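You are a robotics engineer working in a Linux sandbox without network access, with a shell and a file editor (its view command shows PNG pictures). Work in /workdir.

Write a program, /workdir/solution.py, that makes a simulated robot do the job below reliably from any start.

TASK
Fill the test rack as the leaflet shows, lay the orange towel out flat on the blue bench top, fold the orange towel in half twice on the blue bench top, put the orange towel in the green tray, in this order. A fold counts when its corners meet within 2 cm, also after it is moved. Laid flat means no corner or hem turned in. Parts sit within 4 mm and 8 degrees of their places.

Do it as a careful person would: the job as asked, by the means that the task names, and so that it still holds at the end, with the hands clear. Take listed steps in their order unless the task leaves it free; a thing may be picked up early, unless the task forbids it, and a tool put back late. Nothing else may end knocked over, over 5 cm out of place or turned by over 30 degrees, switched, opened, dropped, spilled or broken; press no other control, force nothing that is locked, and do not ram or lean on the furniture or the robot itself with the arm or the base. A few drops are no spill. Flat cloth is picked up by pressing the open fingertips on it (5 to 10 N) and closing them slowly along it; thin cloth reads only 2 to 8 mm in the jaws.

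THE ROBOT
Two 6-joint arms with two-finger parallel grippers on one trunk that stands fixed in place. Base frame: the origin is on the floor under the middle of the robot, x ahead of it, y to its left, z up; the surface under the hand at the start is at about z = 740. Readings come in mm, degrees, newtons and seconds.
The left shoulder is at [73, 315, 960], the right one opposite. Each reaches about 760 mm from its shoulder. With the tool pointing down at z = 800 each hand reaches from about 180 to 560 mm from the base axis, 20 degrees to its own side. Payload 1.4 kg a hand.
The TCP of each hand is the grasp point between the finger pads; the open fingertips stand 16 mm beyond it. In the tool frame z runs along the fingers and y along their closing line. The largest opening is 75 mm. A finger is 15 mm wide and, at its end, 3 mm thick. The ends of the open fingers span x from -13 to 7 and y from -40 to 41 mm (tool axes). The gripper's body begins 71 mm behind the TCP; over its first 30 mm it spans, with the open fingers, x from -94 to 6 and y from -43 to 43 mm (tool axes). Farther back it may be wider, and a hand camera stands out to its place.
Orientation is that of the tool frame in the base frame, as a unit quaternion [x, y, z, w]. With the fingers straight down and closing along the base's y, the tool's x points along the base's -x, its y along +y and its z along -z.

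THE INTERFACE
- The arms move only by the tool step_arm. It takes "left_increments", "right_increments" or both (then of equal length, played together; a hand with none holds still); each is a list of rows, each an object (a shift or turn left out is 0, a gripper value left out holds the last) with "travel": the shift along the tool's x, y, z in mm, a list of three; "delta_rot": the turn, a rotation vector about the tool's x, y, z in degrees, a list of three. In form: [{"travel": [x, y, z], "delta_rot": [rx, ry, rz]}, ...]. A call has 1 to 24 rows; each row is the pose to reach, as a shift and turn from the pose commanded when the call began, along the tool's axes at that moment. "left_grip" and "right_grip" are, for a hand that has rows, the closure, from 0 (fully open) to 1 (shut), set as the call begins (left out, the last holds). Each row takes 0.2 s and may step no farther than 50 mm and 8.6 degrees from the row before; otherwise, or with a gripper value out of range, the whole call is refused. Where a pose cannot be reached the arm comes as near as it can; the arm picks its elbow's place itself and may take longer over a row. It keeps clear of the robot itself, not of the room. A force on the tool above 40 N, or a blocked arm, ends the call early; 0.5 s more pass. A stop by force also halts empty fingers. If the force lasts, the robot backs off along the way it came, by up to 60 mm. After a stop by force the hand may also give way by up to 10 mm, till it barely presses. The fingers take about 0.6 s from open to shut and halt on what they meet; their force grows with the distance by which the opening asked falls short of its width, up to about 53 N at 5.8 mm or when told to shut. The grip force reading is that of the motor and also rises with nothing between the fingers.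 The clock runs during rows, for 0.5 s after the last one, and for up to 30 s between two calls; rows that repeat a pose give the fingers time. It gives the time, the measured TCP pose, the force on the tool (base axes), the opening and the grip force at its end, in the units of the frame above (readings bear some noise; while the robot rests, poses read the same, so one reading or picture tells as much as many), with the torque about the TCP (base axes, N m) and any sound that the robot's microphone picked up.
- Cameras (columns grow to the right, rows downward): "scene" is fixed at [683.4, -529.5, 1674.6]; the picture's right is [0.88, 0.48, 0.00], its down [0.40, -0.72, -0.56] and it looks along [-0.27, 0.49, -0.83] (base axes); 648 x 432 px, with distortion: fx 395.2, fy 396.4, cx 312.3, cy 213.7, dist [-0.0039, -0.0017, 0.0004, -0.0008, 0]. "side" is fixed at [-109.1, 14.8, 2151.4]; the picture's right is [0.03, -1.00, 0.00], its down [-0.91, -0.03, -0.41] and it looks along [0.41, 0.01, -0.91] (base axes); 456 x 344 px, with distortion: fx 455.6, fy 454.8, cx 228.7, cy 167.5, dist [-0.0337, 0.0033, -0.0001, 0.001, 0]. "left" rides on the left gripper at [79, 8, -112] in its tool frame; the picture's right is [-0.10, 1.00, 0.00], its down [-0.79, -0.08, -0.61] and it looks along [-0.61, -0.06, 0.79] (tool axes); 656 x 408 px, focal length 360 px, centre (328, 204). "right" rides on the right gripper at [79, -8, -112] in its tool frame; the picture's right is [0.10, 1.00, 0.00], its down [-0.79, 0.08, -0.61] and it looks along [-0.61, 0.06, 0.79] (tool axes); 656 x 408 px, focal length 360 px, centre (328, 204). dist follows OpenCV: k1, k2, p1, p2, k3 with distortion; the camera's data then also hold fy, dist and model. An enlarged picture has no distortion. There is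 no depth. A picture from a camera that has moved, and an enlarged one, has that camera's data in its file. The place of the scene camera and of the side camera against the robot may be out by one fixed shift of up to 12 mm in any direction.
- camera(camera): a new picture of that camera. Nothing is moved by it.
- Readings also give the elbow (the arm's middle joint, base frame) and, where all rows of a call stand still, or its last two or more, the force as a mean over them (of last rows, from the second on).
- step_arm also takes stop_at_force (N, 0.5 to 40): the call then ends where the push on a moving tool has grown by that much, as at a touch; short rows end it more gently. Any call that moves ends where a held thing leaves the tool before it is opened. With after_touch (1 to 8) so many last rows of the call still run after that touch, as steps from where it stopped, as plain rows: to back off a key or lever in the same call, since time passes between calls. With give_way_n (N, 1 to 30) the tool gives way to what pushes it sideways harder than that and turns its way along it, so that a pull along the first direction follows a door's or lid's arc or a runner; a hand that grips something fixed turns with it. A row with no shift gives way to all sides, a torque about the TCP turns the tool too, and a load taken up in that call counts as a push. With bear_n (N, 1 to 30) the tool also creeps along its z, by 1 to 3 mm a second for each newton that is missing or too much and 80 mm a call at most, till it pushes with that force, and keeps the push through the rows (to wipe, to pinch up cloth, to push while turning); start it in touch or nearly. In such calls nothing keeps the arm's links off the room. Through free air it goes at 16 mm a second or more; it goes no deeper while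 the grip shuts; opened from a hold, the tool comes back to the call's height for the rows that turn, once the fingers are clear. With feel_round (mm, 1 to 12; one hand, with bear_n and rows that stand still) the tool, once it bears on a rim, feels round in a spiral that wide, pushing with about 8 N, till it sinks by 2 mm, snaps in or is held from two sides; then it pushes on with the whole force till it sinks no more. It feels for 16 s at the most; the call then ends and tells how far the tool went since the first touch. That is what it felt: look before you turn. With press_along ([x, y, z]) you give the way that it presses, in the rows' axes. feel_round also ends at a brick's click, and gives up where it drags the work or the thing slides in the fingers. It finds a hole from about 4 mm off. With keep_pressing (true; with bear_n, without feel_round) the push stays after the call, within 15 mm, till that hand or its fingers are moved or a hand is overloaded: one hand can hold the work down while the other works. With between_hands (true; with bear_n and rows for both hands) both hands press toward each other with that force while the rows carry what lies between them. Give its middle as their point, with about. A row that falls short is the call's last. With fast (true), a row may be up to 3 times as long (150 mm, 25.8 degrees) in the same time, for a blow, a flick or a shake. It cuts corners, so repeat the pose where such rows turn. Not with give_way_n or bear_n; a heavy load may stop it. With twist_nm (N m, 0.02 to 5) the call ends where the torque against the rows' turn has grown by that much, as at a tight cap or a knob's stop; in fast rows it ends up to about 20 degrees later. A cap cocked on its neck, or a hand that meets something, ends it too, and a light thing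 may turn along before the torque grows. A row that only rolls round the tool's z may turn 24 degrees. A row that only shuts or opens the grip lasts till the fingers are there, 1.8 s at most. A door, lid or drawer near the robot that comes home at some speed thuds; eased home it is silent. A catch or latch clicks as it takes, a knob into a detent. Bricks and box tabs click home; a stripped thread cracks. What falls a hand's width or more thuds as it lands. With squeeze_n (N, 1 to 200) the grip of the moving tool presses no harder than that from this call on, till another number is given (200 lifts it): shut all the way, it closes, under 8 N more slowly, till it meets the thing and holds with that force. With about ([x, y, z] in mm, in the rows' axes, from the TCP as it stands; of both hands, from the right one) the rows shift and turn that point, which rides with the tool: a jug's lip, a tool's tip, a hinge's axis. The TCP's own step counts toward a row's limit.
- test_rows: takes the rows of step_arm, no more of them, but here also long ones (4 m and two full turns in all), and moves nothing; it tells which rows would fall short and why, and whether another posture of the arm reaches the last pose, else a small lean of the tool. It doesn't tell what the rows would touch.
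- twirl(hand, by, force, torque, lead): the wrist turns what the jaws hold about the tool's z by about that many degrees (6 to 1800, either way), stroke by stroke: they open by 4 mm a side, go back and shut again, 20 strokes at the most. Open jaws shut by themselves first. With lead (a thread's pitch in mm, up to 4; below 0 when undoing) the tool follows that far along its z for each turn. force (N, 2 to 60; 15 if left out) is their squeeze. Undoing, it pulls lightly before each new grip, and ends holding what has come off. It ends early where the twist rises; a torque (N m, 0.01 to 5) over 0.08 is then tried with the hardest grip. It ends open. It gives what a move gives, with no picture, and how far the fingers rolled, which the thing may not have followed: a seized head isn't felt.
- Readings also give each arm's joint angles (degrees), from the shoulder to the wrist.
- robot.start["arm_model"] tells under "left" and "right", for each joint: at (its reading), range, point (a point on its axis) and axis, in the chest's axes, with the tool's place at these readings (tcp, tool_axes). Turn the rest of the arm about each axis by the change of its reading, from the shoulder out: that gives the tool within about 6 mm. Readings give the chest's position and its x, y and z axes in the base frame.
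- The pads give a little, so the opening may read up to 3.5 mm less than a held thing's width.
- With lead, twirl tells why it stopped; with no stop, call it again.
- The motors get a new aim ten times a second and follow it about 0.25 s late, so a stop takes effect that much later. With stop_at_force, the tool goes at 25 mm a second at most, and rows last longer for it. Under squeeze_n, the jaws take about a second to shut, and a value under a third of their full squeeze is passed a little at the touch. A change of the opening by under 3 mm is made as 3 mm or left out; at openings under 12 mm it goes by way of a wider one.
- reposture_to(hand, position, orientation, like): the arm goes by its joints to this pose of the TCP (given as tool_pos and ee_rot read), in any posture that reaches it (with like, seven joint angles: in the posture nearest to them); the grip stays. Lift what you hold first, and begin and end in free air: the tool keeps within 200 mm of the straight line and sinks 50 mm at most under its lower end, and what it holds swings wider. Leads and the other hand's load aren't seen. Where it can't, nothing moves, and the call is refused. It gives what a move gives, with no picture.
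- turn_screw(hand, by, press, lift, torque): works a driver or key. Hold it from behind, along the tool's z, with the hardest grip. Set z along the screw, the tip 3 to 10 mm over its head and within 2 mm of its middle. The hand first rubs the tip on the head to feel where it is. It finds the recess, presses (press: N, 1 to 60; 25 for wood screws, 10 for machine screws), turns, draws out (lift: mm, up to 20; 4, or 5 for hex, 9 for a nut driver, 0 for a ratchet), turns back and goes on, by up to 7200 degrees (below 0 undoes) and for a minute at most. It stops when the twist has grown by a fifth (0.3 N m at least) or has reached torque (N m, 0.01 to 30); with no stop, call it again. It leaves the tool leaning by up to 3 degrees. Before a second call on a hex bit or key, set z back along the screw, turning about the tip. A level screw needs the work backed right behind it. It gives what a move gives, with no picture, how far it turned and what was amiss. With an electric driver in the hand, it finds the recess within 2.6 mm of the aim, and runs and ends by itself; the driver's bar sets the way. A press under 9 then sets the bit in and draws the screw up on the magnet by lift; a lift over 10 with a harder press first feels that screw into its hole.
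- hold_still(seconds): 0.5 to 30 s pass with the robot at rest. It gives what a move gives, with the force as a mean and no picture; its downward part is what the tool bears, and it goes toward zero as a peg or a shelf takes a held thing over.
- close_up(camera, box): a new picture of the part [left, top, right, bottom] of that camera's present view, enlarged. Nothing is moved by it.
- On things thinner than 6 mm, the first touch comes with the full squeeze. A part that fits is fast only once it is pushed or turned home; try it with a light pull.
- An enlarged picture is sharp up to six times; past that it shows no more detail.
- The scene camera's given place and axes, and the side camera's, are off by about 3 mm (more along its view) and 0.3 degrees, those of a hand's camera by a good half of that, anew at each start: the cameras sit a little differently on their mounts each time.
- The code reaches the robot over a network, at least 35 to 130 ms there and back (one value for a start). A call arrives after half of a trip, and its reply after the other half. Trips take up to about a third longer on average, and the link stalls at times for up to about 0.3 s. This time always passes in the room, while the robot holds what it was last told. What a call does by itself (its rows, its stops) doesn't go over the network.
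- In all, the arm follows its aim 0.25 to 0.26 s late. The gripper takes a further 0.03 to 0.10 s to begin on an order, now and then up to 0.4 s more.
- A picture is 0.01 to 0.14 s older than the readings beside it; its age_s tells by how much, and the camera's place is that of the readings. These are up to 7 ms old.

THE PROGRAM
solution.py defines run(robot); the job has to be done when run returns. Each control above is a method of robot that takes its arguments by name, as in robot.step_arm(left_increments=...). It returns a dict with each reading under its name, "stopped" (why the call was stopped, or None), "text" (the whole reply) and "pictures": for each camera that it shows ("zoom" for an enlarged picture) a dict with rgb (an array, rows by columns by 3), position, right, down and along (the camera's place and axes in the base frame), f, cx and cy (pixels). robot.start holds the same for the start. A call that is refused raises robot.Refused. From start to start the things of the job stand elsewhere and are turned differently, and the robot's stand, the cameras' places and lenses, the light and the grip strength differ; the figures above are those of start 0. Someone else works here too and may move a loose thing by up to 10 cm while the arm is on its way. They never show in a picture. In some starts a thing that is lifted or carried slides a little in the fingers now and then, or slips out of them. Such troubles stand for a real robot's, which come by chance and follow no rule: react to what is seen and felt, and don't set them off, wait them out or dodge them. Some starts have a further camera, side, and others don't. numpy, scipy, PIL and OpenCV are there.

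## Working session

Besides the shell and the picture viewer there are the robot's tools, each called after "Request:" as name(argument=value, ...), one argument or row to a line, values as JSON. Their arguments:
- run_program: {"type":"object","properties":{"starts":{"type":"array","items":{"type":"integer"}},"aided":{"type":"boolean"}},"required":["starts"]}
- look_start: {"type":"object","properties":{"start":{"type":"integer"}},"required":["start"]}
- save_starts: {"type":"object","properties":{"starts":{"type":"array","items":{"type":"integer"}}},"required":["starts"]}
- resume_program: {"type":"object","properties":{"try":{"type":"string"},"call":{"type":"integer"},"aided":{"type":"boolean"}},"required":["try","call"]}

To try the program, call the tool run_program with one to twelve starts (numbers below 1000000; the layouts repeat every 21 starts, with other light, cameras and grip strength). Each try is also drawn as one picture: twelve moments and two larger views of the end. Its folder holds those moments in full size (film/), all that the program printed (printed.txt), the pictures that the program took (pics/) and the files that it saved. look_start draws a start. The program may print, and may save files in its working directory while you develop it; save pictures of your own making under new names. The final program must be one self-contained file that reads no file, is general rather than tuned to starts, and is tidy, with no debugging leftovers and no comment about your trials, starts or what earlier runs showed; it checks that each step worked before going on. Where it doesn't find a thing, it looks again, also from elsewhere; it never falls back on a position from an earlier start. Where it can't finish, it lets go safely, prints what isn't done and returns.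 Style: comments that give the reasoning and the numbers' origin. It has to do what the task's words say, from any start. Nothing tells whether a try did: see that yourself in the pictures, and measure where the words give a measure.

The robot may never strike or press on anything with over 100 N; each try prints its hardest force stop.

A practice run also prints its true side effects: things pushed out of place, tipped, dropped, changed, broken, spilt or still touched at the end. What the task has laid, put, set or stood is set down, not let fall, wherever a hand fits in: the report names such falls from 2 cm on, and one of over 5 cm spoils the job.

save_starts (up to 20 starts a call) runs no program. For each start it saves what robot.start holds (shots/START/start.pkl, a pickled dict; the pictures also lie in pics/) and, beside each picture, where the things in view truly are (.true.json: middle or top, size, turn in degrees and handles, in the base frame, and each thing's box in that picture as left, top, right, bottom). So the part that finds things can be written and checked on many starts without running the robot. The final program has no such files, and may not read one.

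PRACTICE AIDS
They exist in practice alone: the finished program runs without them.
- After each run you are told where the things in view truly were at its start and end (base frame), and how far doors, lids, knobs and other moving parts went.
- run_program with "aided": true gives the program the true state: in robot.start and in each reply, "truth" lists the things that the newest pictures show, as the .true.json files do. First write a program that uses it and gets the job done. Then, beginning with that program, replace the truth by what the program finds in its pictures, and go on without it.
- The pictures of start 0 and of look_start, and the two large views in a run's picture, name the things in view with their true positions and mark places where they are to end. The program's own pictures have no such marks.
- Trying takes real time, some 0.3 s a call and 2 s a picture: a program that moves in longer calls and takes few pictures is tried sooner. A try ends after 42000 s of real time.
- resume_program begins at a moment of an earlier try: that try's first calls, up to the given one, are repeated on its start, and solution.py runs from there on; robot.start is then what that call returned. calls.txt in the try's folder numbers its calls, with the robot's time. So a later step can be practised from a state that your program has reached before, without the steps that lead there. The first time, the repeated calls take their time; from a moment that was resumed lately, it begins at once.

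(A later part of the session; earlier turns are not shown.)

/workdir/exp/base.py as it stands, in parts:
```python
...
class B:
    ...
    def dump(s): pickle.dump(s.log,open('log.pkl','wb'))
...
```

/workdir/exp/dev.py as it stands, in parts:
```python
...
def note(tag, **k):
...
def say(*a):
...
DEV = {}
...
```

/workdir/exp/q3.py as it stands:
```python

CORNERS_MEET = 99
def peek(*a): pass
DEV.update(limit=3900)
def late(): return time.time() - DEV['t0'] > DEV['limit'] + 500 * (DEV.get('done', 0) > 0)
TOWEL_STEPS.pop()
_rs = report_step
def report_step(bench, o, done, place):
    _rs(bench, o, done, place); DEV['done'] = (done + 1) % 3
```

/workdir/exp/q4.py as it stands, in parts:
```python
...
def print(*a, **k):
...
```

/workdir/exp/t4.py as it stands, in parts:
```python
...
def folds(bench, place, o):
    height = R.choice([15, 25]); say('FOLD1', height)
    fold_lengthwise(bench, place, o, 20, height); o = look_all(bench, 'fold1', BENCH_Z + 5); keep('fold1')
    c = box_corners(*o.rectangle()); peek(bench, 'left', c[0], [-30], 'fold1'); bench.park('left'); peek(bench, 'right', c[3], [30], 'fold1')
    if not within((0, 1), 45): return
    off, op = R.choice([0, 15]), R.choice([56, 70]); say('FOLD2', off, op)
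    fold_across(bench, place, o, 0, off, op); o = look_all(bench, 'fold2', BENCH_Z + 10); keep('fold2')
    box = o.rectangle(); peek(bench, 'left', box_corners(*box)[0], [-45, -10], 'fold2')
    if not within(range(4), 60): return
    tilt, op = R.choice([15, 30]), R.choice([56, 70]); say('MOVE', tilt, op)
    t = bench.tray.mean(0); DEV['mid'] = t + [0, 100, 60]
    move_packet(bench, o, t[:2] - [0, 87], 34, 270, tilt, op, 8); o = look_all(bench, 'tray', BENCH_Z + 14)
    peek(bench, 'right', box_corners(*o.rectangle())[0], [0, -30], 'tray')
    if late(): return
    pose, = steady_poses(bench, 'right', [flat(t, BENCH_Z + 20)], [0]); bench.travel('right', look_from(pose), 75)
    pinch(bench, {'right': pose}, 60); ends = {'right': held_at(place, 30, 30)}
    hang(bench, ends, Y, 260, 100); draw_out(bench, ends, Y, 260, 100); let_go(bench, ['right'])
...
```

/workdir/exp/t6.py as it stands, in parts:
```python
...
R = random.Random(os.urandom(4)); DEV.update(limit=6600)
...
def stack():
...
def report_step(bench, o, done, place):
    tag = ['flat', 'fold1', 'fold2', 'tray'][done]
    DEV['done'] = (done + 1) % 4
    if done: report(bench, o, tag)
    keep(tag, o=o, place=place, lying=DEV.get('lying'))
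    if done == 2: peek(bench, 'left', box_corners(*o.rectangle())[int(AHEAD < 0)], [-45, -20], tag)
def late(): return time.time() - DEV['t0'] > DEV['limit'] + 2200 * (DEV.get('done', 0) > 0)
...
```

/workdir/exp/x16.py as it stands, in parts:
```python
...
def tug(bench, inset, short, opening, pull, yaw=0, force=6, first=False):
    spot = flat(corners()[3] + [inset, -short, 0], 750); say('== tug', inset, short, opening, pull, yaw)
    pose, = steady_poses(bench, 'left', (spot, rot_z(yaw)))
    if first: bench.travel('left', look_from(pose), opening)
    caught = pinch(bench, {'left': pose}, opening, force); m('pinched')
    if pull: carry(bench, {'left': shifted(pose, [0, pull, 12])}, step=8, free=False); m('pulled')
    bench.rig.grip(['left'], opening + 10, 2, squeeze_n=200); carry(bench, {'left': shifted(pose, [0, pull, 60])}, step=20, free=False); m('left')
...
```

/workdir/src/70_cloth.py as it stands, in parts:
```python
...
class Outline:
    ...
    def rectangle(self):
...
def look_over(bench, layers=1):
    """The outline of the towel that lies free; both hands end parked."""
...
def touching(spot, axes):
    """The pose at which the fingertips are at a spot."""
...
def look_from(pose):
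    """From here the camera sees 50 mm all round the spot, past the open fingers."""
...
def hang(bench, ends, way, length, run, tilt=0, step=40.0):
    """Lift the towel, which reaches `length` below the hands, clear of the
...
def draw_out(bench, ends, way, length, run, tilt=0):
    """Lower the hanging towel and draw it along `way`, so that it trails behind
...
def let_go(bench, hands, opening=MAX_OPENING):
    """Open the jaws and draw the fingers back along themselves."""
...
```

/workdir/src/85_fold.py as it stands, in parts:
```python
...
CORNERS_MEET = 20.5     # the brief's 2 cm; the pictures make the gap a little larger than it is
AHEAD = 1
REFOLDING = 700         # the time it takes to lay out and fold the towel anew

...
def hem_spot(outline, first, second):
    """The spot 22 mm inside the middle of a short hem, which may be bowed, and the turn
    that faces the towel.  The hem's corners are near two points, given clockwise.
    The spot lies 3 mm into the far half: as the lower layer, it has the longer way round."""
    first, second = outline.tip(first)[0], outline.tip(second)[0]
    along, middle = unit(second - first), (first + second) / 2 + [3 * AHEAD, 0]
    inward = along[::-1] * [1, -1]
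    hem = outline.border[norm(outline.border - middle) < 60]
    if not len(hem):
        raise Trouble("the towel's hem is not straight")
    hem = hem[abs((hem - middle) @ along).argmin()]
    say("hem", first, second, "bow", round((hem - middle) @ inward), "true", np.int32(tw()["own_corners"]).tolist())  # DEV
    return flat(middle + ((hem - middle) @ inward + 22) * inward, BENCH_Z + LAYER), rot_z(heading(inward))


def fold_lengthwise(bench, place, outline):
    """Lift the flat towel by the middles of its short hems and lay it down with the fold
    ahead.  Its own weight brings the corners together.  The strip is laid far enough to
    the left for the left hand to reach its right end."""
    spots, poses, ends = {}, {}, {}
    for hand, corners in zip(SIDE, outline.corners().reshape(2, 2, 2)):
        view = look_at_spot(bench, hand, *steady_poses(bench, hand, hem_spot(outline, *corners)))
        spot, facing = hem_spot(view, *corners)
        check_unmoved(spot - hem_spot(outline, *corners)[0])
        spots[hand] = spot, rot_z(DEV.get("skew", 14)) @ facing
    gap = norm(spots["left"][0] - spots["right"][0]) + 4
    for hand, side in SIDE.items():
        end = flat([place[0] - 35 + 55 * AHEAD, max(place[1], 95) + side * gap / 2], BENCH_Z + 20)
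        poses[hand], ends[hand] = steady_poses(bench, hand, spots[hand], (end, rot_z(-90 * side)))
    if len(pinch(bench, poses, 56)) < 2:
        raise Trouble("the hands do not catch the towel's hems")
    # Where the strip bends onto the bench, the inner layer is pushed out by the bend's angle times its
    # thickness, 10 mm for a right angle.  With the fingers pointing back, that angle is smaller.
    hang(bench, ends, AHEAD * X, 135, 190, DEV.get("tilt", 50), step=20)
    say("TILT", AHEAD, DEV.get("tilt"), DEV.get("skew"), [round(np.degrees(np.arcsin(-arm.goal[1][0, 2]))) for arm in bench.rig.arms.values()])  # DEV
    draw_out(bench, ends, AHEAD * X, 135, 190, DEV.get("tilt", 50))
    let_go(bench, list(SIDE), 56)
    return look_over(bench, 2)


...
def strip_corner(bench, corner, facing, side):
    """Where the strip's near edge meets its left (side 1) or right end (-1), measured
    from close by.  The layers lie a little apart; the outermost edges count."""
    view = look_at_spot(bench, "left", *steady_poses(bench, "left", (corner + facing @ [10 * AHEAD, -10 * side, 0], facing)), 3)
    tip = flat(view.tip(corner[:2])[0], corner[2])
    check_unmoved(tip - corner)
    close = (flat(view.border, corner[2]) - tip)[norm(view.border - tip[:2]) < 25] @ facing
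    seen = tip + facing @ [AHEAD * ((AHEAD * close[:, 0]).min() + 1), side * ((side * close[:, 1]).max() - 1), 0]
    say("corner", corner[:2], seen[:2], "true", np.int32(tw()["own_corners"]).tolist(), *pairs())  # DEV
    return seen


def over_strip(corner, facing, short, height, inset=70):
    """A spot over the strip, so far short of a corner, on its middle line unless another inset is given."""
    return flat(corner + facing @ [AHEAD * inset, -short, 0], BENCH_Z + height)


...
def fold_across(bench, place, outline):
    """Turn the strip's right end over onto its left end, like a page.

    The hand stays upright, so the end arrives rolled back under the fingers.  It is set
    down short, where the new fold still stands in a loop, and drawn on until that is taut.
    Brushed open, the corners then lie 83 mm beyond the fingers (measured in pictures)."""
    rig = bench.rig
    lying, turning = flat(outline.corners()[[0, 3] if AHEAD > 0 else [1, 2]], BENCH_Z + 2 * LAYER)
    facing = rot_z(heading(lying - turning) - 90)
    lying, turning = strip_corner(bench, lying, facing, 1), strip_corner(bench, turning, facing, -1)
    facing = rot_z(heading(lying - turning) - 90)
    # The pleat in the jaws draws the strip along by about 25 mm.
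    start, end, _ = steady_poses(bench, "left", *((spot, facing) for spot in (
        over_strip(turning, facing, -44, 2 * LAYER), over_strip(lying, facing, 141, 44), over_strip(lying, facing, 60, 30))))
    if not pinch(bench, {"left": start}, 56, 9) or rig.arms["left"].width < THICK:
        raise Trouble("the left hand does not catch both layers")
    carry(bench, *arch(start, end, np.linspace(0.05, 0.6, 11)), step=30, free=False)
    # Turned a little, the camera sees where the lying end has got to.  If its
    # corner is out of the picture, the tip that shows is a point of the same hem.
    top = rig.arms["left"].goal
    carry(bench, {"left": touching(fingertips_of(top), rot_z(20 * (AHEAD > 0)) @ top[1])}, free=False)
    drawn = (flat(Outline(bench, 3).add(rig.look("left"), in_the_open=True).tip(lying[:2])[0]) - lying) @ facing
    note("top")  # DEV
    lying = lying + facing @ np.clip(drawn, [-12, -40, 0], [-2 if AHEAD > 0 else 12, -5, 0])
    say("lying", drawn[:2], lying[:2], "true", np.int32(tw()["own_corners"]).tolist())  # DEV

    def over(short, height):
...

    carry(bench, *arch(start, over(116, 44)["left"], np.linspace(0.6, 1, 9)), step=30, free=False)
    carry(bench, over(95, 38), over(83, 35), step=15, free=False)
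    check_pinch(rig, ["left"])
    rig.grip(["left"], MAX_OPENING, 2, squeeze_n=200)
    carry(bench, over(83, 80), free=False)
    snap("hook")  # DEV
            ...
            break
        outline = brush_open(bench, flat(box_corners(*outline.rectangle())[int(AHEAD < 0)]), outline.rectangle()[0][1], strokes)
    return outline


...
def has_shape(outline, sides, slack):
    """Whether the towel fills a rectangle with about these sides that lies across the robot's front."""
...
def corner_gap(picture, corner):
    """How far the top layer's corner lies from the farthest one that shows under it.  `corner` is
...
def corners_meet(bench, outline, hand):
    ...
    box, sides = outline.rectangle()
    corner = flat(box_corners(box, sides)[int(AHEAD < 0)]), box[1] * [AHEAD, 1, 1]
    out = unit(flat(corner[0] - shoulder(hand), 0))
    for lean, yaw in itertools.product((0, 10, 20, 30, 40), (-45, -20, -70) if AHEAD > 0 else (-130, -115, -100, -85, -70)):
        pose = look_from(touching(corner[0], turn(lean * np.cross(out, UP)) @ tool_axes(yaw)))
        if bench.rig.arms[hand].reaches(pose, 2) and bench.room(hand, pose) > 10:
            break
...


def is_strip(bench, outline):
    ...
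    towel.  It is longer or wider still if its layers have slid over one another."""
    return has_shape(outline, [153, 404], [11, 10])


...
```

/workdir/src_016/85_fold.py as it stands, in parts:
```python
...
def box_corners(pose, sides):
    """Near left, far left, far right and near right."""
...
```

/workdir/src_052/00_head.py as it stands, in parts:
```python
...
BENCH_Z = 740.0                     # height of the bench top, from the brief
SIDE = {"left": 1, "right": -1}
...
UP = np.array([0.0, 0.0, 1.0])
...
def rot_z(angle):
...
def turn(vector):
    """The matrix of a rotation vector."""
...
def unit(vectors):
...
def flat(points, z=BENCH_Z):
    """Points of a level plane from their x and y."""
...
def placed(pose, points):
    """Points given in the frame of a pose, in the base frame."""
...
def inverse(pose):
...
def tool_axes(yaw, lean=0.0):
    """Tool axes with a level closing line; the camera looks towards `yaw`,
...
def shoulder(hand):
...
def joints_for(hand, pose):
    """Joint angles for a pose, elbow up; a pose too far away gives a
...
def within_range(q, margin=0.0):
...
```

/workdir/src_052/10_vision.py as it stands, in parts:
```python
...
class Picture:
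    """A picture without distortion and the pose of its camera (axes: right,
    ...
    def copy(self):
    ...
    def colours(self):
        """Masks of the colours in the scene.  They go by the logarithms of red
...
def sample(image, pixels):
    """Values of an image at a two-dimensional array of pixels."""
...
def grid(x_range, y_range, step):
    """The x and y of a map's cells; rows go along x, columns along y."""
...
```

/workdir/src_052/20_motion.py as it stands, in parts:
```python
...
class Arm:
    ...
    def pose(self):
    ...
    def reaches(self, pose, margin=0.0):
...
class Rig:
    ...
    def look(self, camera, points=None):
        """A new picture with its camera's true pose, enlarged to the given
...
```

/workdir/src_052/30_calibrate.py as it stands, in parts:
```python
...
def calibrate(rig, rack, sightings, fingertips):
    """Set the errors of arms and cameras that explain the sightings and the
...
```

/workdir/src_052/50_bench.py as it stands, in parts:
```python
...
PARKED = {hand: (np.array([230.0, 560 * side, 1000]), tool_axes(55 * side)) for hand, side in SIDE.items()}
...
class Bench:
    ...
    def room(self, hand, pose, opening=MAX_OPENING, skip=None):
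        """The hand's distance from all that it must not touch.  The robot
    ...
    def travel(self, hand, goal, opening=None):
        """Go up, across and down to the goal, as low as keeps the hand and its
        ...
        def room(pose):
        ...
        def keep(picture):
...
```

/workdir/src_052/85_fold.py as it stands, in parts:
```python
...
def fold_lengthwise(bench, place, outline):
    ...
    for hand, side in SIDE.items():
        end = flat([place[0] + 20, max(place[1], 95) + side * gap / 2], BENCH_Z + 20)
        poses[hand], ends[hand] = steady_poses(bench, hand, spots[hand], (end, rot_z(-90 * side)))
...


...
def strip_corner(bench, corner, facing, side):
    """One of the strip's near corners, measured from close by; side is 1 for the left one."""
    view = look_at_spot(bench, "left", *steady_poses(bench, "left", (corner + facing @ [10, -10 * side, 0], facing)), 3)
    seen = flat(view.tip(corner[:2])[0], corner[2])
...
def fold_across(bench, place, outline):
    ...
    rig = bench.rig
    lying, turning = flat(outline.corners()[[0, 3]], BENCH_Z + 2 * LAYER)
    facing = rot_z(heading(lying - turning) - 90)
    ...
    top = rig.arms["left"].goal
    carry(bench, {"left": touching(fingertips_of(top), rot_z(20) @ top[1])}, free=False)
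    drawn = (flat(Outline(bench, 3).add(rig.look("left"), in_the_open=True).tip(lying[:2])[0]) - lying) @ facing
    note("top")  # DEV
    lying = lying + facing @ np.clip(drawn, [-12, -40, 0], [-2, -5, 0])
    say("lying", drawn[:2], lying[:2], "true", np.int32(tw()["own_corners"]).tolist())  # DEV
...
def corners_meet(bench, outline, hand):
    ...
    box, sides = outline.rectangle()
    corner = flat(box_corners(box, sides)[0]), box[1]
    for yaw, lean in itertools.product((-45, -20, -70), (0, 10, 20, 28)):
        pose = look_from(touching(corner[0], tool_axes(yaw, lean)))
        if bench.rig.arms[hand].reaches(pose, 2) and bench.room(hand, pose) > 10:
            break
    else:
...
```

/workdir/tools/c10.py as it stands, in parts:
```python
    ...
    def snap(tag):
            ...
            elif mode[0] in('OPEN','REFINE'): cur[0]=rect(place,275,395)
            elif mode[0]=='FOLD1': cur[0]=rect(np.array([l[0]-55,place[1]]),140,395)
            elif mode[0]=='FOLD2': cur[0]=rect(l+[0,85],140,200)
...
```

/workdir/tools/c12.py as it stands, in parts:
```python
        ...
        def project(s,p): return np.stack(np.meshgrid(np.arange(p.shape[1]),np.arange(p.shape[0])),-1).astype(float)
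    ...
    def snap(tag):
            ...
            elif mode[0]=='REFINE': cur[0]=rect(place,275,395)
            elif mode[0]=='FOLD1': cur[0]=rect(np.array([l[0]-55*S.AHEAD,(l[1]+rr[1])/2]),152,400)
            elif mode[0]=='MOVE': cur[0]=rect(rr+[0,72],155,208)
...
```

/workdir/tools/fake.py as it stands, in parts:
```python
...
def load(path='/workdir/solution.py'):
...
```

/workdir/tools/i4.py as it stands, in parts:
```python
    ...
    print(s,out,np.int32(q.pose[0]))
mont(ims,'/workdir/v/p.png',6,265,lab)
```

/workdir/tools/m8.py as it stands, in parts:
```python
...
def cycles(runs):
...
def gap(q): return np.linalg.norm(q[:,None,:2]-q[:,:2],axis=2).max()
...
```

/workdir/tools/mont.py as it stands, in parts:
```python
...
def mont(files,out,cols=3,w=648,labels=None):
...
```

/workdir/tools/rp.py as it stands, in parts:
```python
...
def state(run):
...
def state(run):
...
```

```bash
cd /workdir && head -20 runs/053_start197/say.txt | cut -c1-160; python3 - <<'E'
import pickle
L=pickle.load(open('/workdir/runs/053_start197/log.pkl','rb')); R=[l for l in L if 'reply' in l]
for l in R[-4:]:
    r=l['reply']; print(l['call'],{k:(len(v) if 'incr' in k else v) for k,v in l['args'].items()},r.get('left_tool_pos'),r.get('right_tool_pos'),r.get('left_joint angles'),r.get('right_joint angles'))
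print(R[-1]['reply']['text'][:900])
E
sed -n 292,366p src/50_bench.py
```

```text
[36 58s] ("rack", bench.rack[0], *[arm.errors for arm in bench.rig.arms.values()])
    ~~~~~~~~~~~~~~~^^
  File "solution.py", line 1287, in get_ready
    self.travel(hand, (flat(self.rack[0] + [0, 160, 0], BENCH_Z + 150), tool_axes(-30 * SIDE[hand])))
    ~~~~~~~~~~~^^^^^^^^^^^^^^^^^^^^^^^^^^^^^^^^^^^^^^^^^^^^^^^^^^^^^^^^^^^^^^^^^^^^^^^^^^^^^^^^^^^^^^
  File "solution.py", line 1211, in travel
    self.rig.play({hand: eased(path)[1:] if len(path) > 1 else path}, not arm.astray, **grip)
    ~~~~~~~~~~~~~^^^^^^^^^^^^^^^^^^^^^^^^^^^^^^^^^^^^^^^^^^^^^^^^^^^^^^^^^^^^^^^^^^^^^^^^^^^^
  File "solution.py", line 590, in play
    self.send(arms, rows[first:first + 24], options)
    ~~~~~~~~~^^^^^^^^^^^^^^^^^^^^^^^^^^^^^^^^^^^^^^^
  File "solution.py", line 610, in send
    raise Trouble(f"a move ended early: {self.reply['stopped'] or 'out of reach'}")
<run_path>.Trouble: a move ended early: out of reach

step_arm {'left_increments': 14, 'left_grip': 0.0} [218.0, 48.5, 1020.9] [224.4, -570.7, 1000.0] [57.6, -12.1, 0.0, 108.4, 53.7, 89.6, 0.3] [-58.4, 17.8, 0.0, 79.0, 80.9, 89.7, -3.7]
camera {'camera': 'left'} None None None None
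close_up {'camera': 'left', 'box': [215, 39, 464, 194]} None None None None
step_arm {'left_increments': 20} [351.8, -68.3, 900.0] [224.5, -570.9, 1000.1] [50.0, 62.7, 0.0, 27.1, 87.3, 90.4, 18.7] [-58.4, 17.8, 0.0, 79.0, 80.9, 89.7, -3.7]
time: 57.5
left_tool_pos: [351.8, -68.3, 900.0]
left_ee_rot: [0.27, 0.963, -0.011, 0.023]
left_ft_force: [-6.9, 7.3, -1.8]
left_moment: [-0.04, -0.06, -0.07]
left_grip_width: 74.9
left_gripper_force: 0.1
left_joint angles: [50.0, 62.7, 0.0, 27.1, 87.3, 90.4, 18.7]
left_elbow: [223.2, 105.0, 1081.1]
left hand out of reach, approached as far as the arm can: row 14 (row 14: joint 4 at its end (1 is at the shoulder); short by 10.0 mm and 3.0 degrees)
right_tool_pos: [224.5, -570.9, 1000.1]
right_ee_rot: [0.459, 0.888, -0.008, 0.019]
right_ft_force: [-2.6, 2.8, -1.7]
right_moment: [-0.04, 0.02, 0.08]
right_grip_width: 74.9
right_gripper_force: 0.1
right_joint angles: [-58.4, 17.8, 0.0, 79.0, 80.9, 89.7, -3.7]
right_elbow: [112.9, -385.9, 1210.9]
left joints allow a turn about the tool's z of: [140.0, -100.0]
chest position: [0.1, 0.0, 959.9]
chest axes: [[1.0, 0.0, 0.0], [0.0, 1.0, 0.0], [0.0
    # -- getting ready

    def find_rack(self):
        """Look for the rack with the fixed cameras, then with the hands."""
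        def pictures():
            yield from map(self.rig.look, self.rig.fixed)
            for hand in ("right", "left"):
                self.park(OTHER[hand])
                points = grid((200, 560), (-20, 520), 30).reshape(-1, 2) * [1, SIDE[hand]]
                yield from self.scan(hand, flat(points, RACK_TOP), 600, 35, 6)

        for picture in pictures():
            _, rack = match_rack(picture, (180, 700), (-650, 650), range(0, 360, 12), 5)
            closer = self.rig.look(picture.camera, placed(rack, RACK_CORNERS * 2))
            for turned in (0, 180):     # from afar its two ends look much alike
                guess = rack[0], rot_z(turned) @ rack[1]
                score, guess = match_rack(closer, *(rack[0][:2, None] + [-30, 30]),
                                          heading(guess[1][:, 0]) + np.arange(-9, 10, 3), 2.5)
                if score > 0.6:
                    return guess
        raise Trouble("the rack is nowhere to be seen")

    def get_ready(self):
        """Find the rack, calibrate on it and map the bench."""
        rig = self.rig
        for hand in SIDE:
            rig.jump(hand, PARKED[hand])
        self.rack = self.find_rack()
        sightings, fingertips, pictures = [], [], []

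        def keep(picture):
            pictures.append(picture)
            if picture.camera in SIDE:
                tips = find_fingertips(picture, picture.project(FINGERTIPS, rig.arms[picture.camera].mount))
                fingertips.extend([] if tips is None else [(picture, tips)])

        def sight(camera):
            whole = rig.look(camera)
            keep(whole)
            small = whole.pixel_size(self.rack[0]) > 1.2
            sighting = sight_rack(rig.look(camera, placed(self.rack, RACK_CORNERS * [3, 1.8, 0])) if small else whole,
                                  self.rack)
            note("rack", ok=sighting is not None)  # DEV
            if sighting is not None:
                sightings.append(sighting)
                self.rack = calibrate(rig, self.rack, sightings, fingertips)
            return sighting is not None

        for hand in SIDE:
            keep(Picture(hand, rig.robot.start["pictures"][hand]))
        for camera in rig.fixed:
            sight(camera)
        for hand in ("right", "left"):
            self.park(OTHER[hand])
            shown = self.views(hand, placed(self.rack, RACK_CORNERS * 1.1), 680, 27).all(1)
            postures = np.array([joints_for(hand, pose) for pose in zip(*viewpoints(hand))])
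            # Postures far apart tell the joints' offsets from each other.
            novelty, count = 1000 - norm(viewpoints(hand)[0] - self.rack[0]), 0
            for _ in range(8):
                best = self.go_to_view(hand, shown * novelty)
                count += best is not None and sight(hand)
                if best is None or count == 4:
                    break
                novelty = np.minimum(novelty, norm((postures - postures[best]) * [1, 1, 1, 1, 1, 0.6]))
            if count < 2:
                raise Trouble(f"the {hand} hand's camera does not make out the rack")
            if not any(picture.camera == hand for picture, _ in fingertips):
                # They stand out against the bare bench beside the rack.
                self.travel(hand, (flat(self.rack[0] + [0, 160, 0], BENCH_Z + 150), tool_axes(-30 * SIDE[hand])))
                keep(rig.look(hand))
                self.rack = calibrate(rig, self.rack, sightings, fingertips)
        for picture in pictures[len(SIDE):] + pictures[:len(SIDE)]:
            self.note_furniture(rig.place_picture(picture))
```

```bash
cd /workdir && cat > tools/m9.py <<'E'
# timeline of the spreading
import re,glob,sys,collections
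C=collections.Counter()
K={'ends at neither':'hem','both flaps':'both','not unfolded':'cone','no corner':'nocorner','beyond the left':'far','does not hold':'drop','left the tool':'slip',"can't get at":'reach',"can't reach":'reach','not catch the towel':'miss','not where':'moved','first fold':'F1bad','second fold':'F2bad','time is up':'END','not come to lie':'END'}
for d in sorted(sum((glob.glob(f'/workdir/runs/{r}_start*') for r in sys.argv[1:]),[])):
    out=d[-3:]+' '
    for l in open(d+'/say.txt'):
        m=re.match(r'\[(\d+) (\d+)s\] (.*)',l)
        if not m: continue
        n,t,x=m.groups()
        if x.startswith('STEP laying'): out+=f' |{t}:'
        if x.startswith('OPEN'): out+=' O'; C['O']+=1; no=n
        if x.startswith('REFINE'): out+=' R'
        if x.startswith('SMOOTH'): out+=' s'
        if x.startswith('STEP the first'): out+=f' F{t}'
        if x.startswith('TROUBLE'):
            k=[v for a,v in K.items() if a in x] or [x[8:40]]; out+=f'({k[0]}@{n})'; C[k[0]]+=1
        m=re.search(r'RECT flat.*open (\S+)',x)
        if m and out[-1] in 'ORs': out+=f'{float(m[1])*100:.0f}'
    print(out)
print(C)
E
python3 tools/m9.py 053
```

```text
186  |166: O81 s100 F339(F1bad@193) |419: O(hem@250) R45 O36 O37 R38 O(hem@473) R74 R97 s100 F1208 |1376: O(hem@683)(END@696)(END@702)
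187  |193: O(hem@134) O(hem@184) O78 s98 s99 R95 s100 s100 R91 s100 s100 F1037 |1197: O(hem@633) R89 R87 s(moved@720) s100 R98 F1720
188  |174: O84 s97 s96 R98 s100 F523 |687: O50 R65 O(hem@466) O98 s100 F1158 |1346: O(hem@683) R94 s100 F1576 |1745: O(hem@874) R(a move ended early: out of reach@899)(END@919)(END@925)
189  |152: O83 s100 F333(a move ended early: out of reach@189) |404: O96 s100 F607 |766: O(hem@439) R95 s100 F1059 |1214: O(hem@628) R97 F1403 |1562: O(hem@789) R97 F1750
190  |154: O86 s97 s96 R93 O(hem@284) R93 s100 F775 |928: O(hem@467) R59 O96 s100 F1336 |1478: O(drop@696) O73 R67 O(hem@868)(END@887)(END@893)
191  |182: O(both@136) R96 s100 F438 |600: O(hem@330) R96 s100 F853 |1025: O(cone@543) O(hem@600) O84 s100 F1464(F1bad@726) |1547: O(both@777) O(slip@813) O(cone@849)(END@862)(END@868)
192  |171: O(hem@118) O97 s100 F441 |602: O74 R97 s100 F861 |1024: O(slip@499) O(cone@547) O(hem@625) R83 s100 F1459 |1617: O(slip@778) O82(END@870)(END@876)
193  |165: O90 s100 F338 |505: O(hem@274) R45 O89 s100 F841 |1004: O(hem@508) R83 s100 F1222 |1373: O(slip@676) O(cone@728) O(cone@763) O(hem@834)(END@850)(END@856)
194  |171: O(cone@123) O93 s100 F550 |706: O100 F864 |1012: O(hem@503) R70 R72 R98 s100 F1377 |1537: O(both@752) O90 s100 F1846
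195  |175: O(hem@118) O98 s100 F461(the left hand does not catch bot@254) |667: O(both@351) R99 s100 F927 |1078: O77 O(hem@621) R37 O(hem@727) R74 R76(END@801)(END@807)
196  |170: O(hem@123) O89 s100 F468(F2bad@284) |616: O(hem@333) R60 O(hem@433) O91 s100 F1107 |1272: O(hem@668) R85 R76 R73 O84(END@841)(END@847)
197 
Counter({'O': 71, 'hem': 30, 'END': 16, 'cone': 6, 'both': 4, 'slip': 4, 'F1bad': 2, 'a move ended early: out of reach': 2, 'moved': 1, 'drop': 1, 'the left hand does not catch bot': 1, 'F2bad': 1})
```

```bash
cd /workdir && python3 - <<'E'
import pickle,re
for s,n in ((188,899),(189,189)):
    L=pickle.load(open(f'/workdir/runs/053_start{s}/log.pkl','rb')); R=[l for l in L if 'reply' in l]
    r=R[n]['reply']; print(s,{k:(len(v) if 'incr' in k else v) for k,v in R[n]['args'].items()},r['left_tool_pos'],r['right_tool_pos'],r['left_joint angles'],r['right_joint angles']); print([x for x in r['text'].splitlines() if 'reach' in x])
    S=open(f'/workdir/runs/053_start{s}/say.txt').read().splitlines(); i=[i for i,l in enumerate(S) if l.startswith(f'[{n} ')][0]
    print(*[x[:150] for x in S[i-3:i+1]],sep='\n')
import glob,collections
C=collections.Counter()
for f in glob.glob('/workdir/runs/053_start*/log.pkl'):
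    for l in pickle.load(open(f,'rb')):
        for x in (l.get('reply') or {}).get('text','').splitlines():
            if 'out of reach' in x: C[re.sub(r'row \d+|[\d.]+ (mm|degrees)','',x)[:130]]+=1
for k,v in C.most_common(8): print(v,k)
E
python3 tools/m9.py 045 051 052 | tail -1; python3 tools/m9.py 045 051 | tail -1; grep -n "def leaflet_distance" -A12 src/50_bench.py; grep -n "def __init__" -A22 src/50_bench.py | head -40
```

```text
188 {'left_increments': 24, 'right_increments': 24} [384.6, 249.4, 1014.3] [359.5, -51.0, 998.9] [1.1, 14.3, 0.0, 80.9, 80.1, 86.1, 49.7] [46.2, 18.2, 0.0, 79.6, 78.7, 91.4, -115.5]
['right hand out of reach, approached as far as the arm can: row 13 (row 13: joint 6 at its end (1 is at the shoulder); short by 1.0 mm and 5.0 degrees)']
[896 1869s]   press [('right', 19.2, 17, array([-3. , -1.8,  8.4]))]
[897 1872s]   closed [('right', 9.2, 39.0)]
[898 1874s] pinch right corner 3 98 inset 34 open 56 in 24 yaw 144 lean 0 w 9.0 True
[899 1878s] TROUBLE a move ended early: out of reach
189 {'right_increments': 8} [439.5, 270.5, 869.5] [294.9, -539.4, 993.0] [10.0, 32.2, 0.0, 88.5, 62.6, 88.0, -77.6] [-44.5, 27.4, 0.0, 68.1, 87.4, 90.3, -6.6]
['right hand out of reach, approached as far as the arm can: row 2 (row 2: joint 4 at its end (1 is at the shoulder); short by 18.0 mm and 5.0 degrees)']
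[180 362s] TILT 1 45 14 [19, 31]
[181 362s] snap hang [[255, 287, 783], [260, -104, 782], [229, -100, 787], [244, 289, 784]] 0.11 w [3.7, 3.9] wall 716
[183 367s] snap laid [[329, 294, 743], [316, -103, 743], [309, -101, 749], [318, 296, 749]] 0.5 w [3.7, 3.7] wall 734
[189 377s] TROUBLE a move ended early: out of reach
2 left hand out of reach, approached as far as the arm can:  (: joint 4 at its end (1 is at the shoulder); short by  and )
2 right hand out of reach, approached as far as the arm can:  (: the arm can't take that pose from this posture; short by  and )
2 right hand out of reach, approached as far as the arm can:  (: joint 4 at its end (1 is at the shoulder); short by  and )
1 left hand out of reach, approached as far as the arm can:  (: the arm can't take that pose from this posture; short by  and )
1 right hand out of reach, approached as far as the arm can:  (: joint 6 at its end (1 is at the shoulder); short by  and )
Counter({'O': 187, 'END': 57, 'the towel is not to be seen': 52, 'hem': 51, 'F1bad': 17, 'the left hand does not catch bot': 14, 'far': 13, 'cone': 12, 'slip': 7, 'nocorner': 6, 'F2bad': 6, 'moved': 6, 'both': 5, 'putting the towel in the tray ha': 3, 'the right hand has caught more t': 2, 'a move ended early: stopped in r': 2, 'drop': 2, 't call last):': 2, 'the left hand has caught more th': 1, 'reach': 1})
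Counter({'O': 82, 'END': 46, 'hem': 21, 'far': 13, 'cone': 11, 'nocorner': 4, 'the left hand does not catch bot': 4, 'putting the towel in the tray ha': 3, 'the right hand has caught more t': 2, 'a move ended early: stopped in r': 2, 'both': 2, 'F1bad': 2, 'drop': 1, 'the left hand has caught more th': 1, 'reach': 1, 'F2bad': 1})
88:    def leaflet_distance(self, points):
89-        local = placed(inverse(self.leaflet[0]), points)
90-        local[..., 0] -= LEAFLET_SLOPE * np.maximum(local[..., 2], 0)
91-        return box_distance(local, np.array([[0, -self.leaflet[1], -99], [999, self.leaflet[1], LEAFLET_HEIGHT]]))
92-
93-    def note_items(self, picture):
94-        """Bring the list of loose items up to date; returns those in this picture."""
95-        near = (norm(flat(CELLS) - picture.pose[0]) < 2.0 * (picture.pose[0][2] - BENCH_Z)) & picture.sees(flat(CELLS, 775))
96-        near &= ndimage.binary_dilation(self.top, iterations=2)
97-        if not near.any():
98-            return []
99-        found = find_items(picture, grid(*zip(CELLS[near].min(0), CELLS[near].max(0) + CELL), 2.5))
100-        found = [item for item in found if near[cell_of(item.place)]
41:    def __init__(self, rig):
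42-        self.rig = rig
43-        self.rack = None
44-        self.items = []         # standing loose
45-        self.racked = {}        # by their holes, with their poses in the rack's frame
46-        self.tray = None        # the pose of its middle, half its sides, the thickness of its wall
47-        # The pose of the middle of the leaflet's front foot, and half its width.
48-        # Until the far part of the bench has been seen, all of it counts as taken.
49-        self.leaflet = (np.array([570, 0, BENCH_Z]), np.eye(3)), 900
50-        self.blue, self.green, self.towel = np.zeros((3,) + CELLS.shape[:2], bool)
51-
52-    # -- looking
53-
54-    @property
55-    def top(self):
56-        """The cells of the bench top: the hull of the blue that has been seen."""
57-        cells = np.argwhere(largest_patch(ndimage.binary_opening(self.blue, iterations=3)))
58-        top = np.zeros(self.blue.shape, np.uint8)
59-        return cv2.fillConvexPoly(top, cv2.convexHull(np.int32(cells[:, ::-1])), 1) > 0
60-
61-    def note_furniture(self, picture):
62-        """Add a picture to the maps of the bench, the tray and the towel."""
63-        self.blue |= on_map(picture, "bench")
```

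```bash
cd /workdir && cat > tools/z6.py <<'E'
# gap views on the plan with true corners; cached for tuning
from rp import *
from m8 import cycles,gap
import itertools
out=[]
for run,Cs in itertools.groupby(list(cycles(sys.argv[1:])),key=lambda C:C['run']):
    S,L,rig,P,pic,_=state(run)
    for C in Cs:
        if 'fold2' not in C or not C['seen']: continue
        p=[p for p in P if p['n']>C['nfold2'] and p['tag']=='gap'][0]; q=pic(p); corner=p['note']['corner']
        out.append(dict(id=C['id'],A=C['var'][0],true=S.placed(S.inverse(corner),C['fold2']),seen=C['seen'][0],corner=corner,cam=q.pose,data=p['data'],hidden=q.hidden,orange=q.colours['orange'],smooth=q.smooth))
pickle.dump(out,open('/tmp/gaps.pkl','wb'))
ims=[];lab=[]
for o in out:
    if gap(o['true'])>26: continue
    q=S.Picture('left',o['data']); q.pose=o['cam']; k=7
    plan=S.grid((-12,36),(-36,12),1/k); px=q.project(S.placed(o['corner'],S.flat(plan,22.5)))
    im=np.uint8(np.clip(np.stack([S.sample(np.float32(q.rgb[...,c]),px) for c in (2,1,0)],-1),0,255)).copy()
    cam=S.placed(S.inverse(o['corner']),q.pose[0])
    for nm,t in zip(('B1','T1','T2','B2'),o['true']):
        a=cam+(t-cam)*(22.5-cam[2])/(t[2]-cam[2]); xy=(int((a[1]+36)*k),int((a[0]+12)*k)); cv2.circle(im,xy,3,(255,0,255),-1); cv2.putText(im,nm+f' {t[2]:.0f}',xy,0,.45,(0,0,0))
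    ims.append(im); lab.append(f"{o['id']} {o['A']} true {gap(o['true']):.0f} seen {o['seen']}")
mont(ims,'/workdir/v/p.png',6,290,lab)
E
python3 tools/z6.py 053
```

```text
(no output)
```

View /workdir/v/p.png

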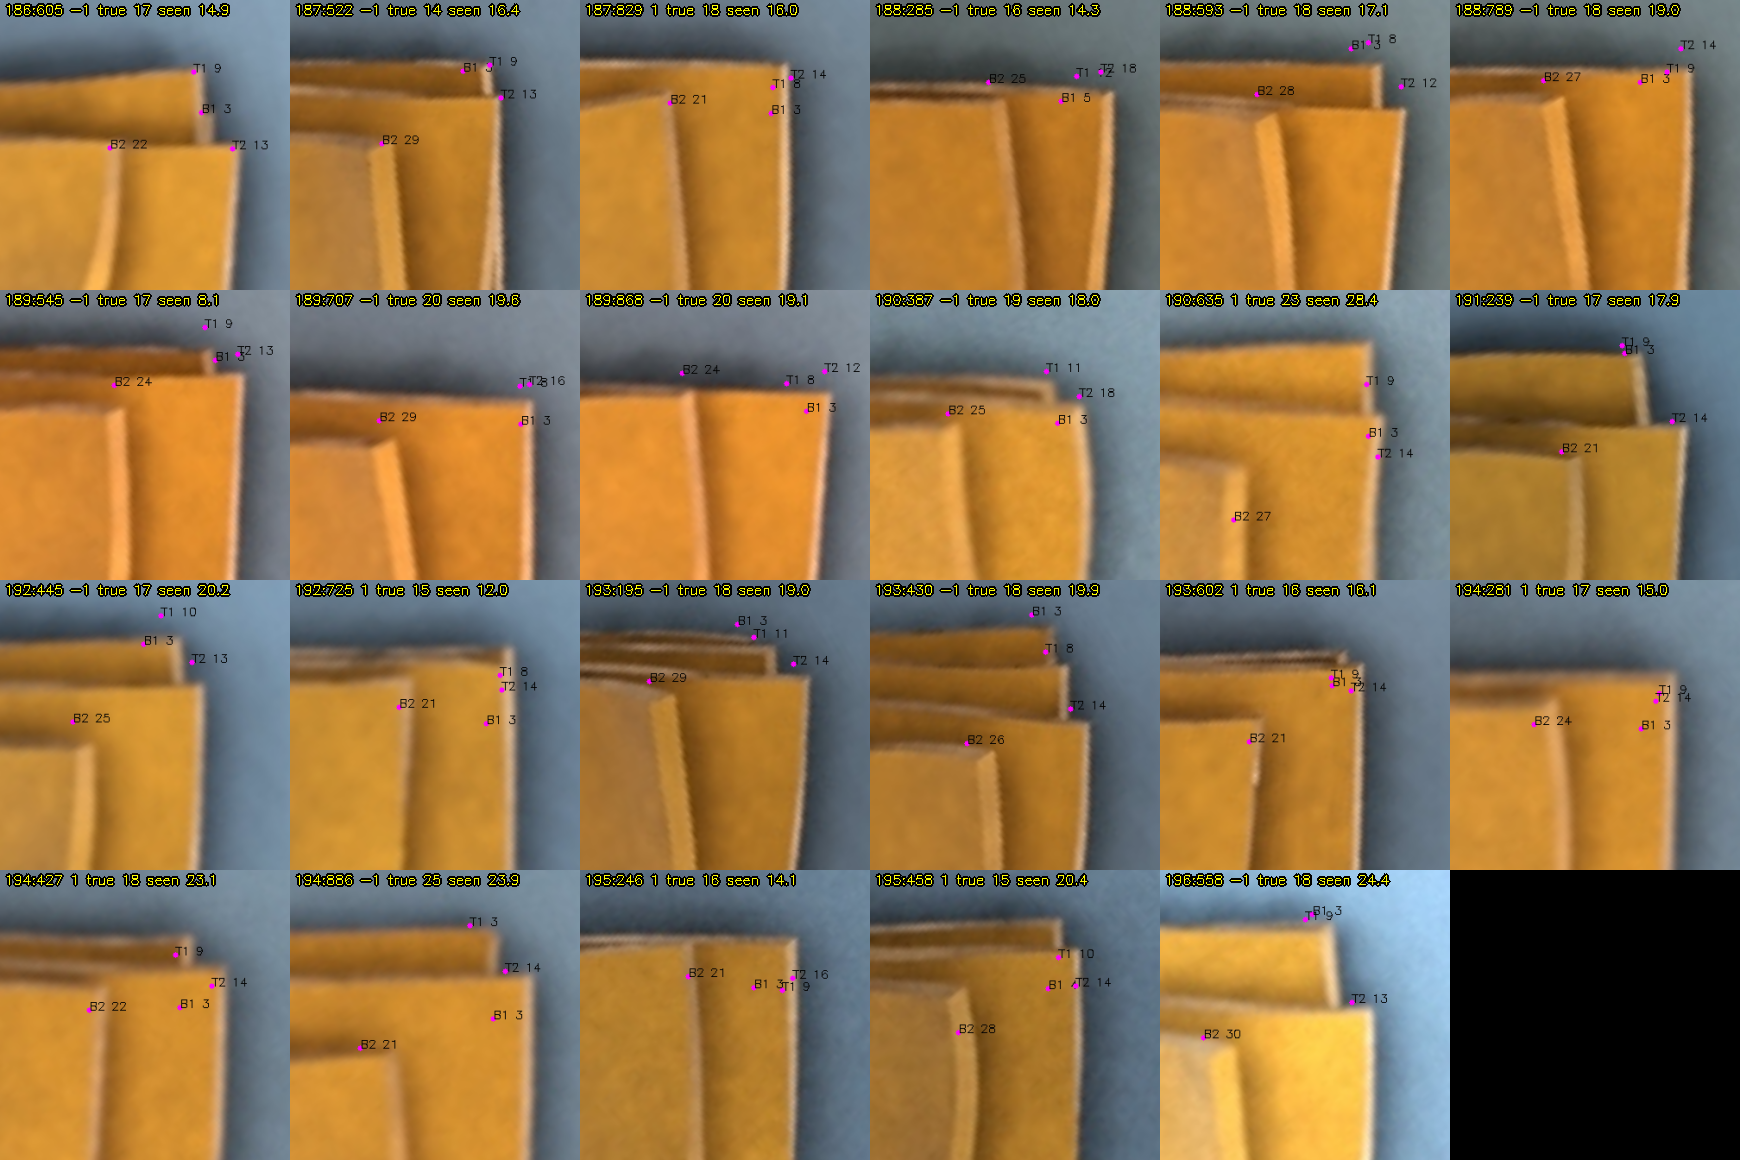

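```bash
cd /workdir && cp -r src src_053 && python3 - <<'E'
def sub(f,a,b):
    s=open(f).read(); assert s.count(a)==1,(f,a,s.count(a)); open(f,'w').write(s.replace(a,b))
f='src/85_fold.py'
sub(f,"AHEAD = 1\n","")
sub(f,"[3 * AHEAD, 0]","[3, 0]")
sub(f,"place[0] - 35 + 55 * AHEAD","place[0] + 20")
sub(f,'''        spots[hand] = spot, rot_z(DEV.get("skew", 14)) @ facing
''','''        # Pinched askew, the upper layer comes to lie some 5 mm to the left.  In the second fold the lower
        # layer is the outer one, whose way is longer by pi layers, 19 mm; this shares that between its ends.
        spots[hand] = spot, rot_z(8 if bench.too_askew else 17) @ facing
''')
sub(f,'''    hang(bench, ends, AHEAD * X, 135, 190, DEV.get("tilt", 50), step=20)
    say("TILT", AHEAD, DEV.get("tilt"), DEV.get("skew"), [''','''    hang(bench, ends, X, 135, 190, tilt=45, step=20)
    say("TILT", 1, 45, 8 if bench.too_askew else 17, [''')
sub(f,'''    draw_out(bench, ends, AHEAD * X, 135, 190, DEV.get("tilt", 50))
    let_go(bench, list(SIDE), 56)
    return look_over(bench, 2)
''','''    draw_out(bench, ends, X, 135, 190, tilt=45)
    let_go(bench, list(SIDE), 56)
    outline = look_over(bench, 2)
    bench.too_askew = outline.rectangle()[1][1] >= LONGEST_STRIP    # with one side up, it shifts three times as far
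    return outline
''')
sub(f,"REFOLDING = 700 ","LONGEST_STRIP = 414     # the towel's length, the outline's 7 mm of blur, and layers 12 mm apart\nREFOLDING = 700 ")
sub(f,"has_shape(outline, [153, 404], [11, 10])","has_shape(outline, [153, LONGEST_STRIP - 10], [11, 10])")
sub(f,"[10 * AHEAD, -10 * side, 0]","[10, -10 * side, 0]")
sub(f,"[AHEAD * ((AHEAD * close[:, 0]).min() + 1), side","[close[:, 0].min() + 1, side")
sub(f,"[AHEAD * inset, -short, 0]","[inset, -short, 0]")
sub(f,"[[0, 3] if AHEAD > 0 else [1, 2]]","[[0, 3]]")
sub(f,"rot_z(20 * (AHEAD > 0))","rot_z(20)")
sub(f,"[-2 if AHEAD > 0 else 12, -5, 0]","[-2, -5, 0]")
sub(f,"[int(AHEAD < 0)]), outline.rectangle()[0][1], strokes)","[0]), outline.rectangle()[0][1], strokes)")
sub(f,"over(95, 38), over(83, 35), step","over(95, 38), over(79, 35), step")
sub(f,"over(83, 80), free","over(79, 80), free")
sub(f,'''    corner = flat(box_corners(box, sides)[int(AHEAD < 0)]), box[1] * [AHEAD, 1, 1]
    out = unit(flat(corner[0] - shoulder(hand), 0))
    for lean, yaw in itertools.product((0, 10, 20, 30, 40), (-45, -20, -70) if AHEAD > 0 else (-130, -115, -100, -85, -70)):
        pose = look_from(touching(corner[0], turn(lean * np.cross(out, UP)) @ tool_axes(yaw)))
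''','''    corner = flat(box_corners(box, sides)[0]), box[1]
    steep(bench, hand, corner)  # DEV
    for lean, yaw in itertools.product((0, 10, 20, 28), (-45, -20, -70)):
        pose = look_from(touching(corner[0], tool_axes(yaw, lean)))
''')
sub('exp/t6.py',"[int(AHEAD < 0)], [-45","[0], [-45")
sub('tools/c12.py',"l[0]-55*S.AHEAD,","l[0]-55,")
f='src/50_bench.py'
sub(f,'''                self.travel(hand, (flat(self.rack[0] + [0, 160, 0], BENCH_Z + 150), tool_axes(-30 * SIDE[hand])))
                keep(rig.look(hand))
                self.rack = calibrate(rig, self.rack, sightings, fingertips)
''','''                poses = ((flat(self.rack[0] + [0, aside, 0], BENCH_Z + 150), tool_axes(-30 * SIDE[hand], lean))
                         for aside in (160, 230, 300) for lean in (0, 15, 30))
                self.travel(hand, next((pose for pose in poses if rig.arms[hand].reaches(pose, 4)), PARKED[hand]))
                keep(rig.look(hand))
                self.rack = calibrate(rig, self.rack, sightings, fingertips)
''')
sub(f,'''        self.blue, self.green, self.towel = np.zeros''','''        self.too_askew = False  # whether the layers slid too far in the towel's last first fold
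        self.blue, self.green, self.towel = np.zeros''')
open('exp/q4.py','w').write('''
CORNERS_MEET = 99
def peek(*a): pass
DEV.update(limit=4000)
def late(): return time.time() - DEV['t0'] > DEV['limit'] + 700 * (DEV.get('done', 0) > 0)
def steep(bench, hand, corner):
    for lean in (-16, -8):
        for yaw in (-45, -20, -70):
            pose = look_from(touching(corner[0], tool_axes(yaw, lean)))
            if bench.rig.arms[hand].reaches(pose, 2) and bench.room(hand, pose) > 10:
                bench.travel(hand, pose, 75); p = bench.rig.look(hand); note('steep', corner=corner, lean=lean)
                say('STEEP', hand, yaw, lean, round(corner_gap(p, corner), 1)); break
import builtins
def print(*a, **k):
    if k: builtins.print(*a, **k)
''')
E
grep -n AHEAD src/*.py exp/t6.py; ./build.sh exp/t6.py exp/q1.py exp/q4.py; cd tools; python3 c12.py 13 2>&1 | tail -8 | cut -c1-220; python3 - <<'E'
from rp import *
S=load()
for rx in (245,345,445):
  for ry in (-330,-130):
    print(rx,ry,[next(((a,l) for a in (160,230,300) for l in (0,15,30) if S.within_range(S.joints_for(h,(S.flat([rx,ry+a],890),S.tool_axes(-30*S.SIDE[h],l))),6)),None) for h in S.SIDE])
E
cat ../exp/q1.py; grep -n "def park" -B1 -A3 ../src/50_bench.py;  grep -n "^PARKED" ../src/*.py
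```

```text
2749 solution.py
   GAP left -45 0 10
   shut [([358, 223, 758], 46, 0)] 226 [147, 26] 347
   upright [10 19] [0 0]
   drawn [([428, 65, 777], 4, 0)] 305 [147, 48] 354
   rim [([428, -69, 819], 0, 0)] 402 [147, 59] 357
   laid [([428, -217, 767], 46, 0)] 523 [147, 17] 362
   GAP right -45 0 10
  DONE 385
245 -330 [(160, 15), (160, 0)]
245 -130 [(160, 0), (160, 0)]
345 -330 [(160, 30), (160, 0)]
345 -130 [(160, 0), (160, 15)]
445 -330 [(230, 30), (160, 0)]
445 -130 [(160, 15), (160, 15)]
DEV.update(limit=4200)
def late(): return time.time() - DEV['t0'] > DEV['limit'] + 1300 * (DEV.get('done', 0) > 0)
def job(robot):
    bench = quick(robot); DEV.update(bench=bench); keep('racked'); return bench
288-
289:    def park(self, hand):
290-        if norm(self.rig.arms[hand].goal[0] - PARKED[hand][0]) > 40:
291-            self.travel(hand, PARKED[hand])
292-
../src/50_bench.py:5:PARKED = {hand: (np.array([230.0, 560 * side, 1000]), tool_axes(55 * side)) for hand, side in SIDE.items()}
```

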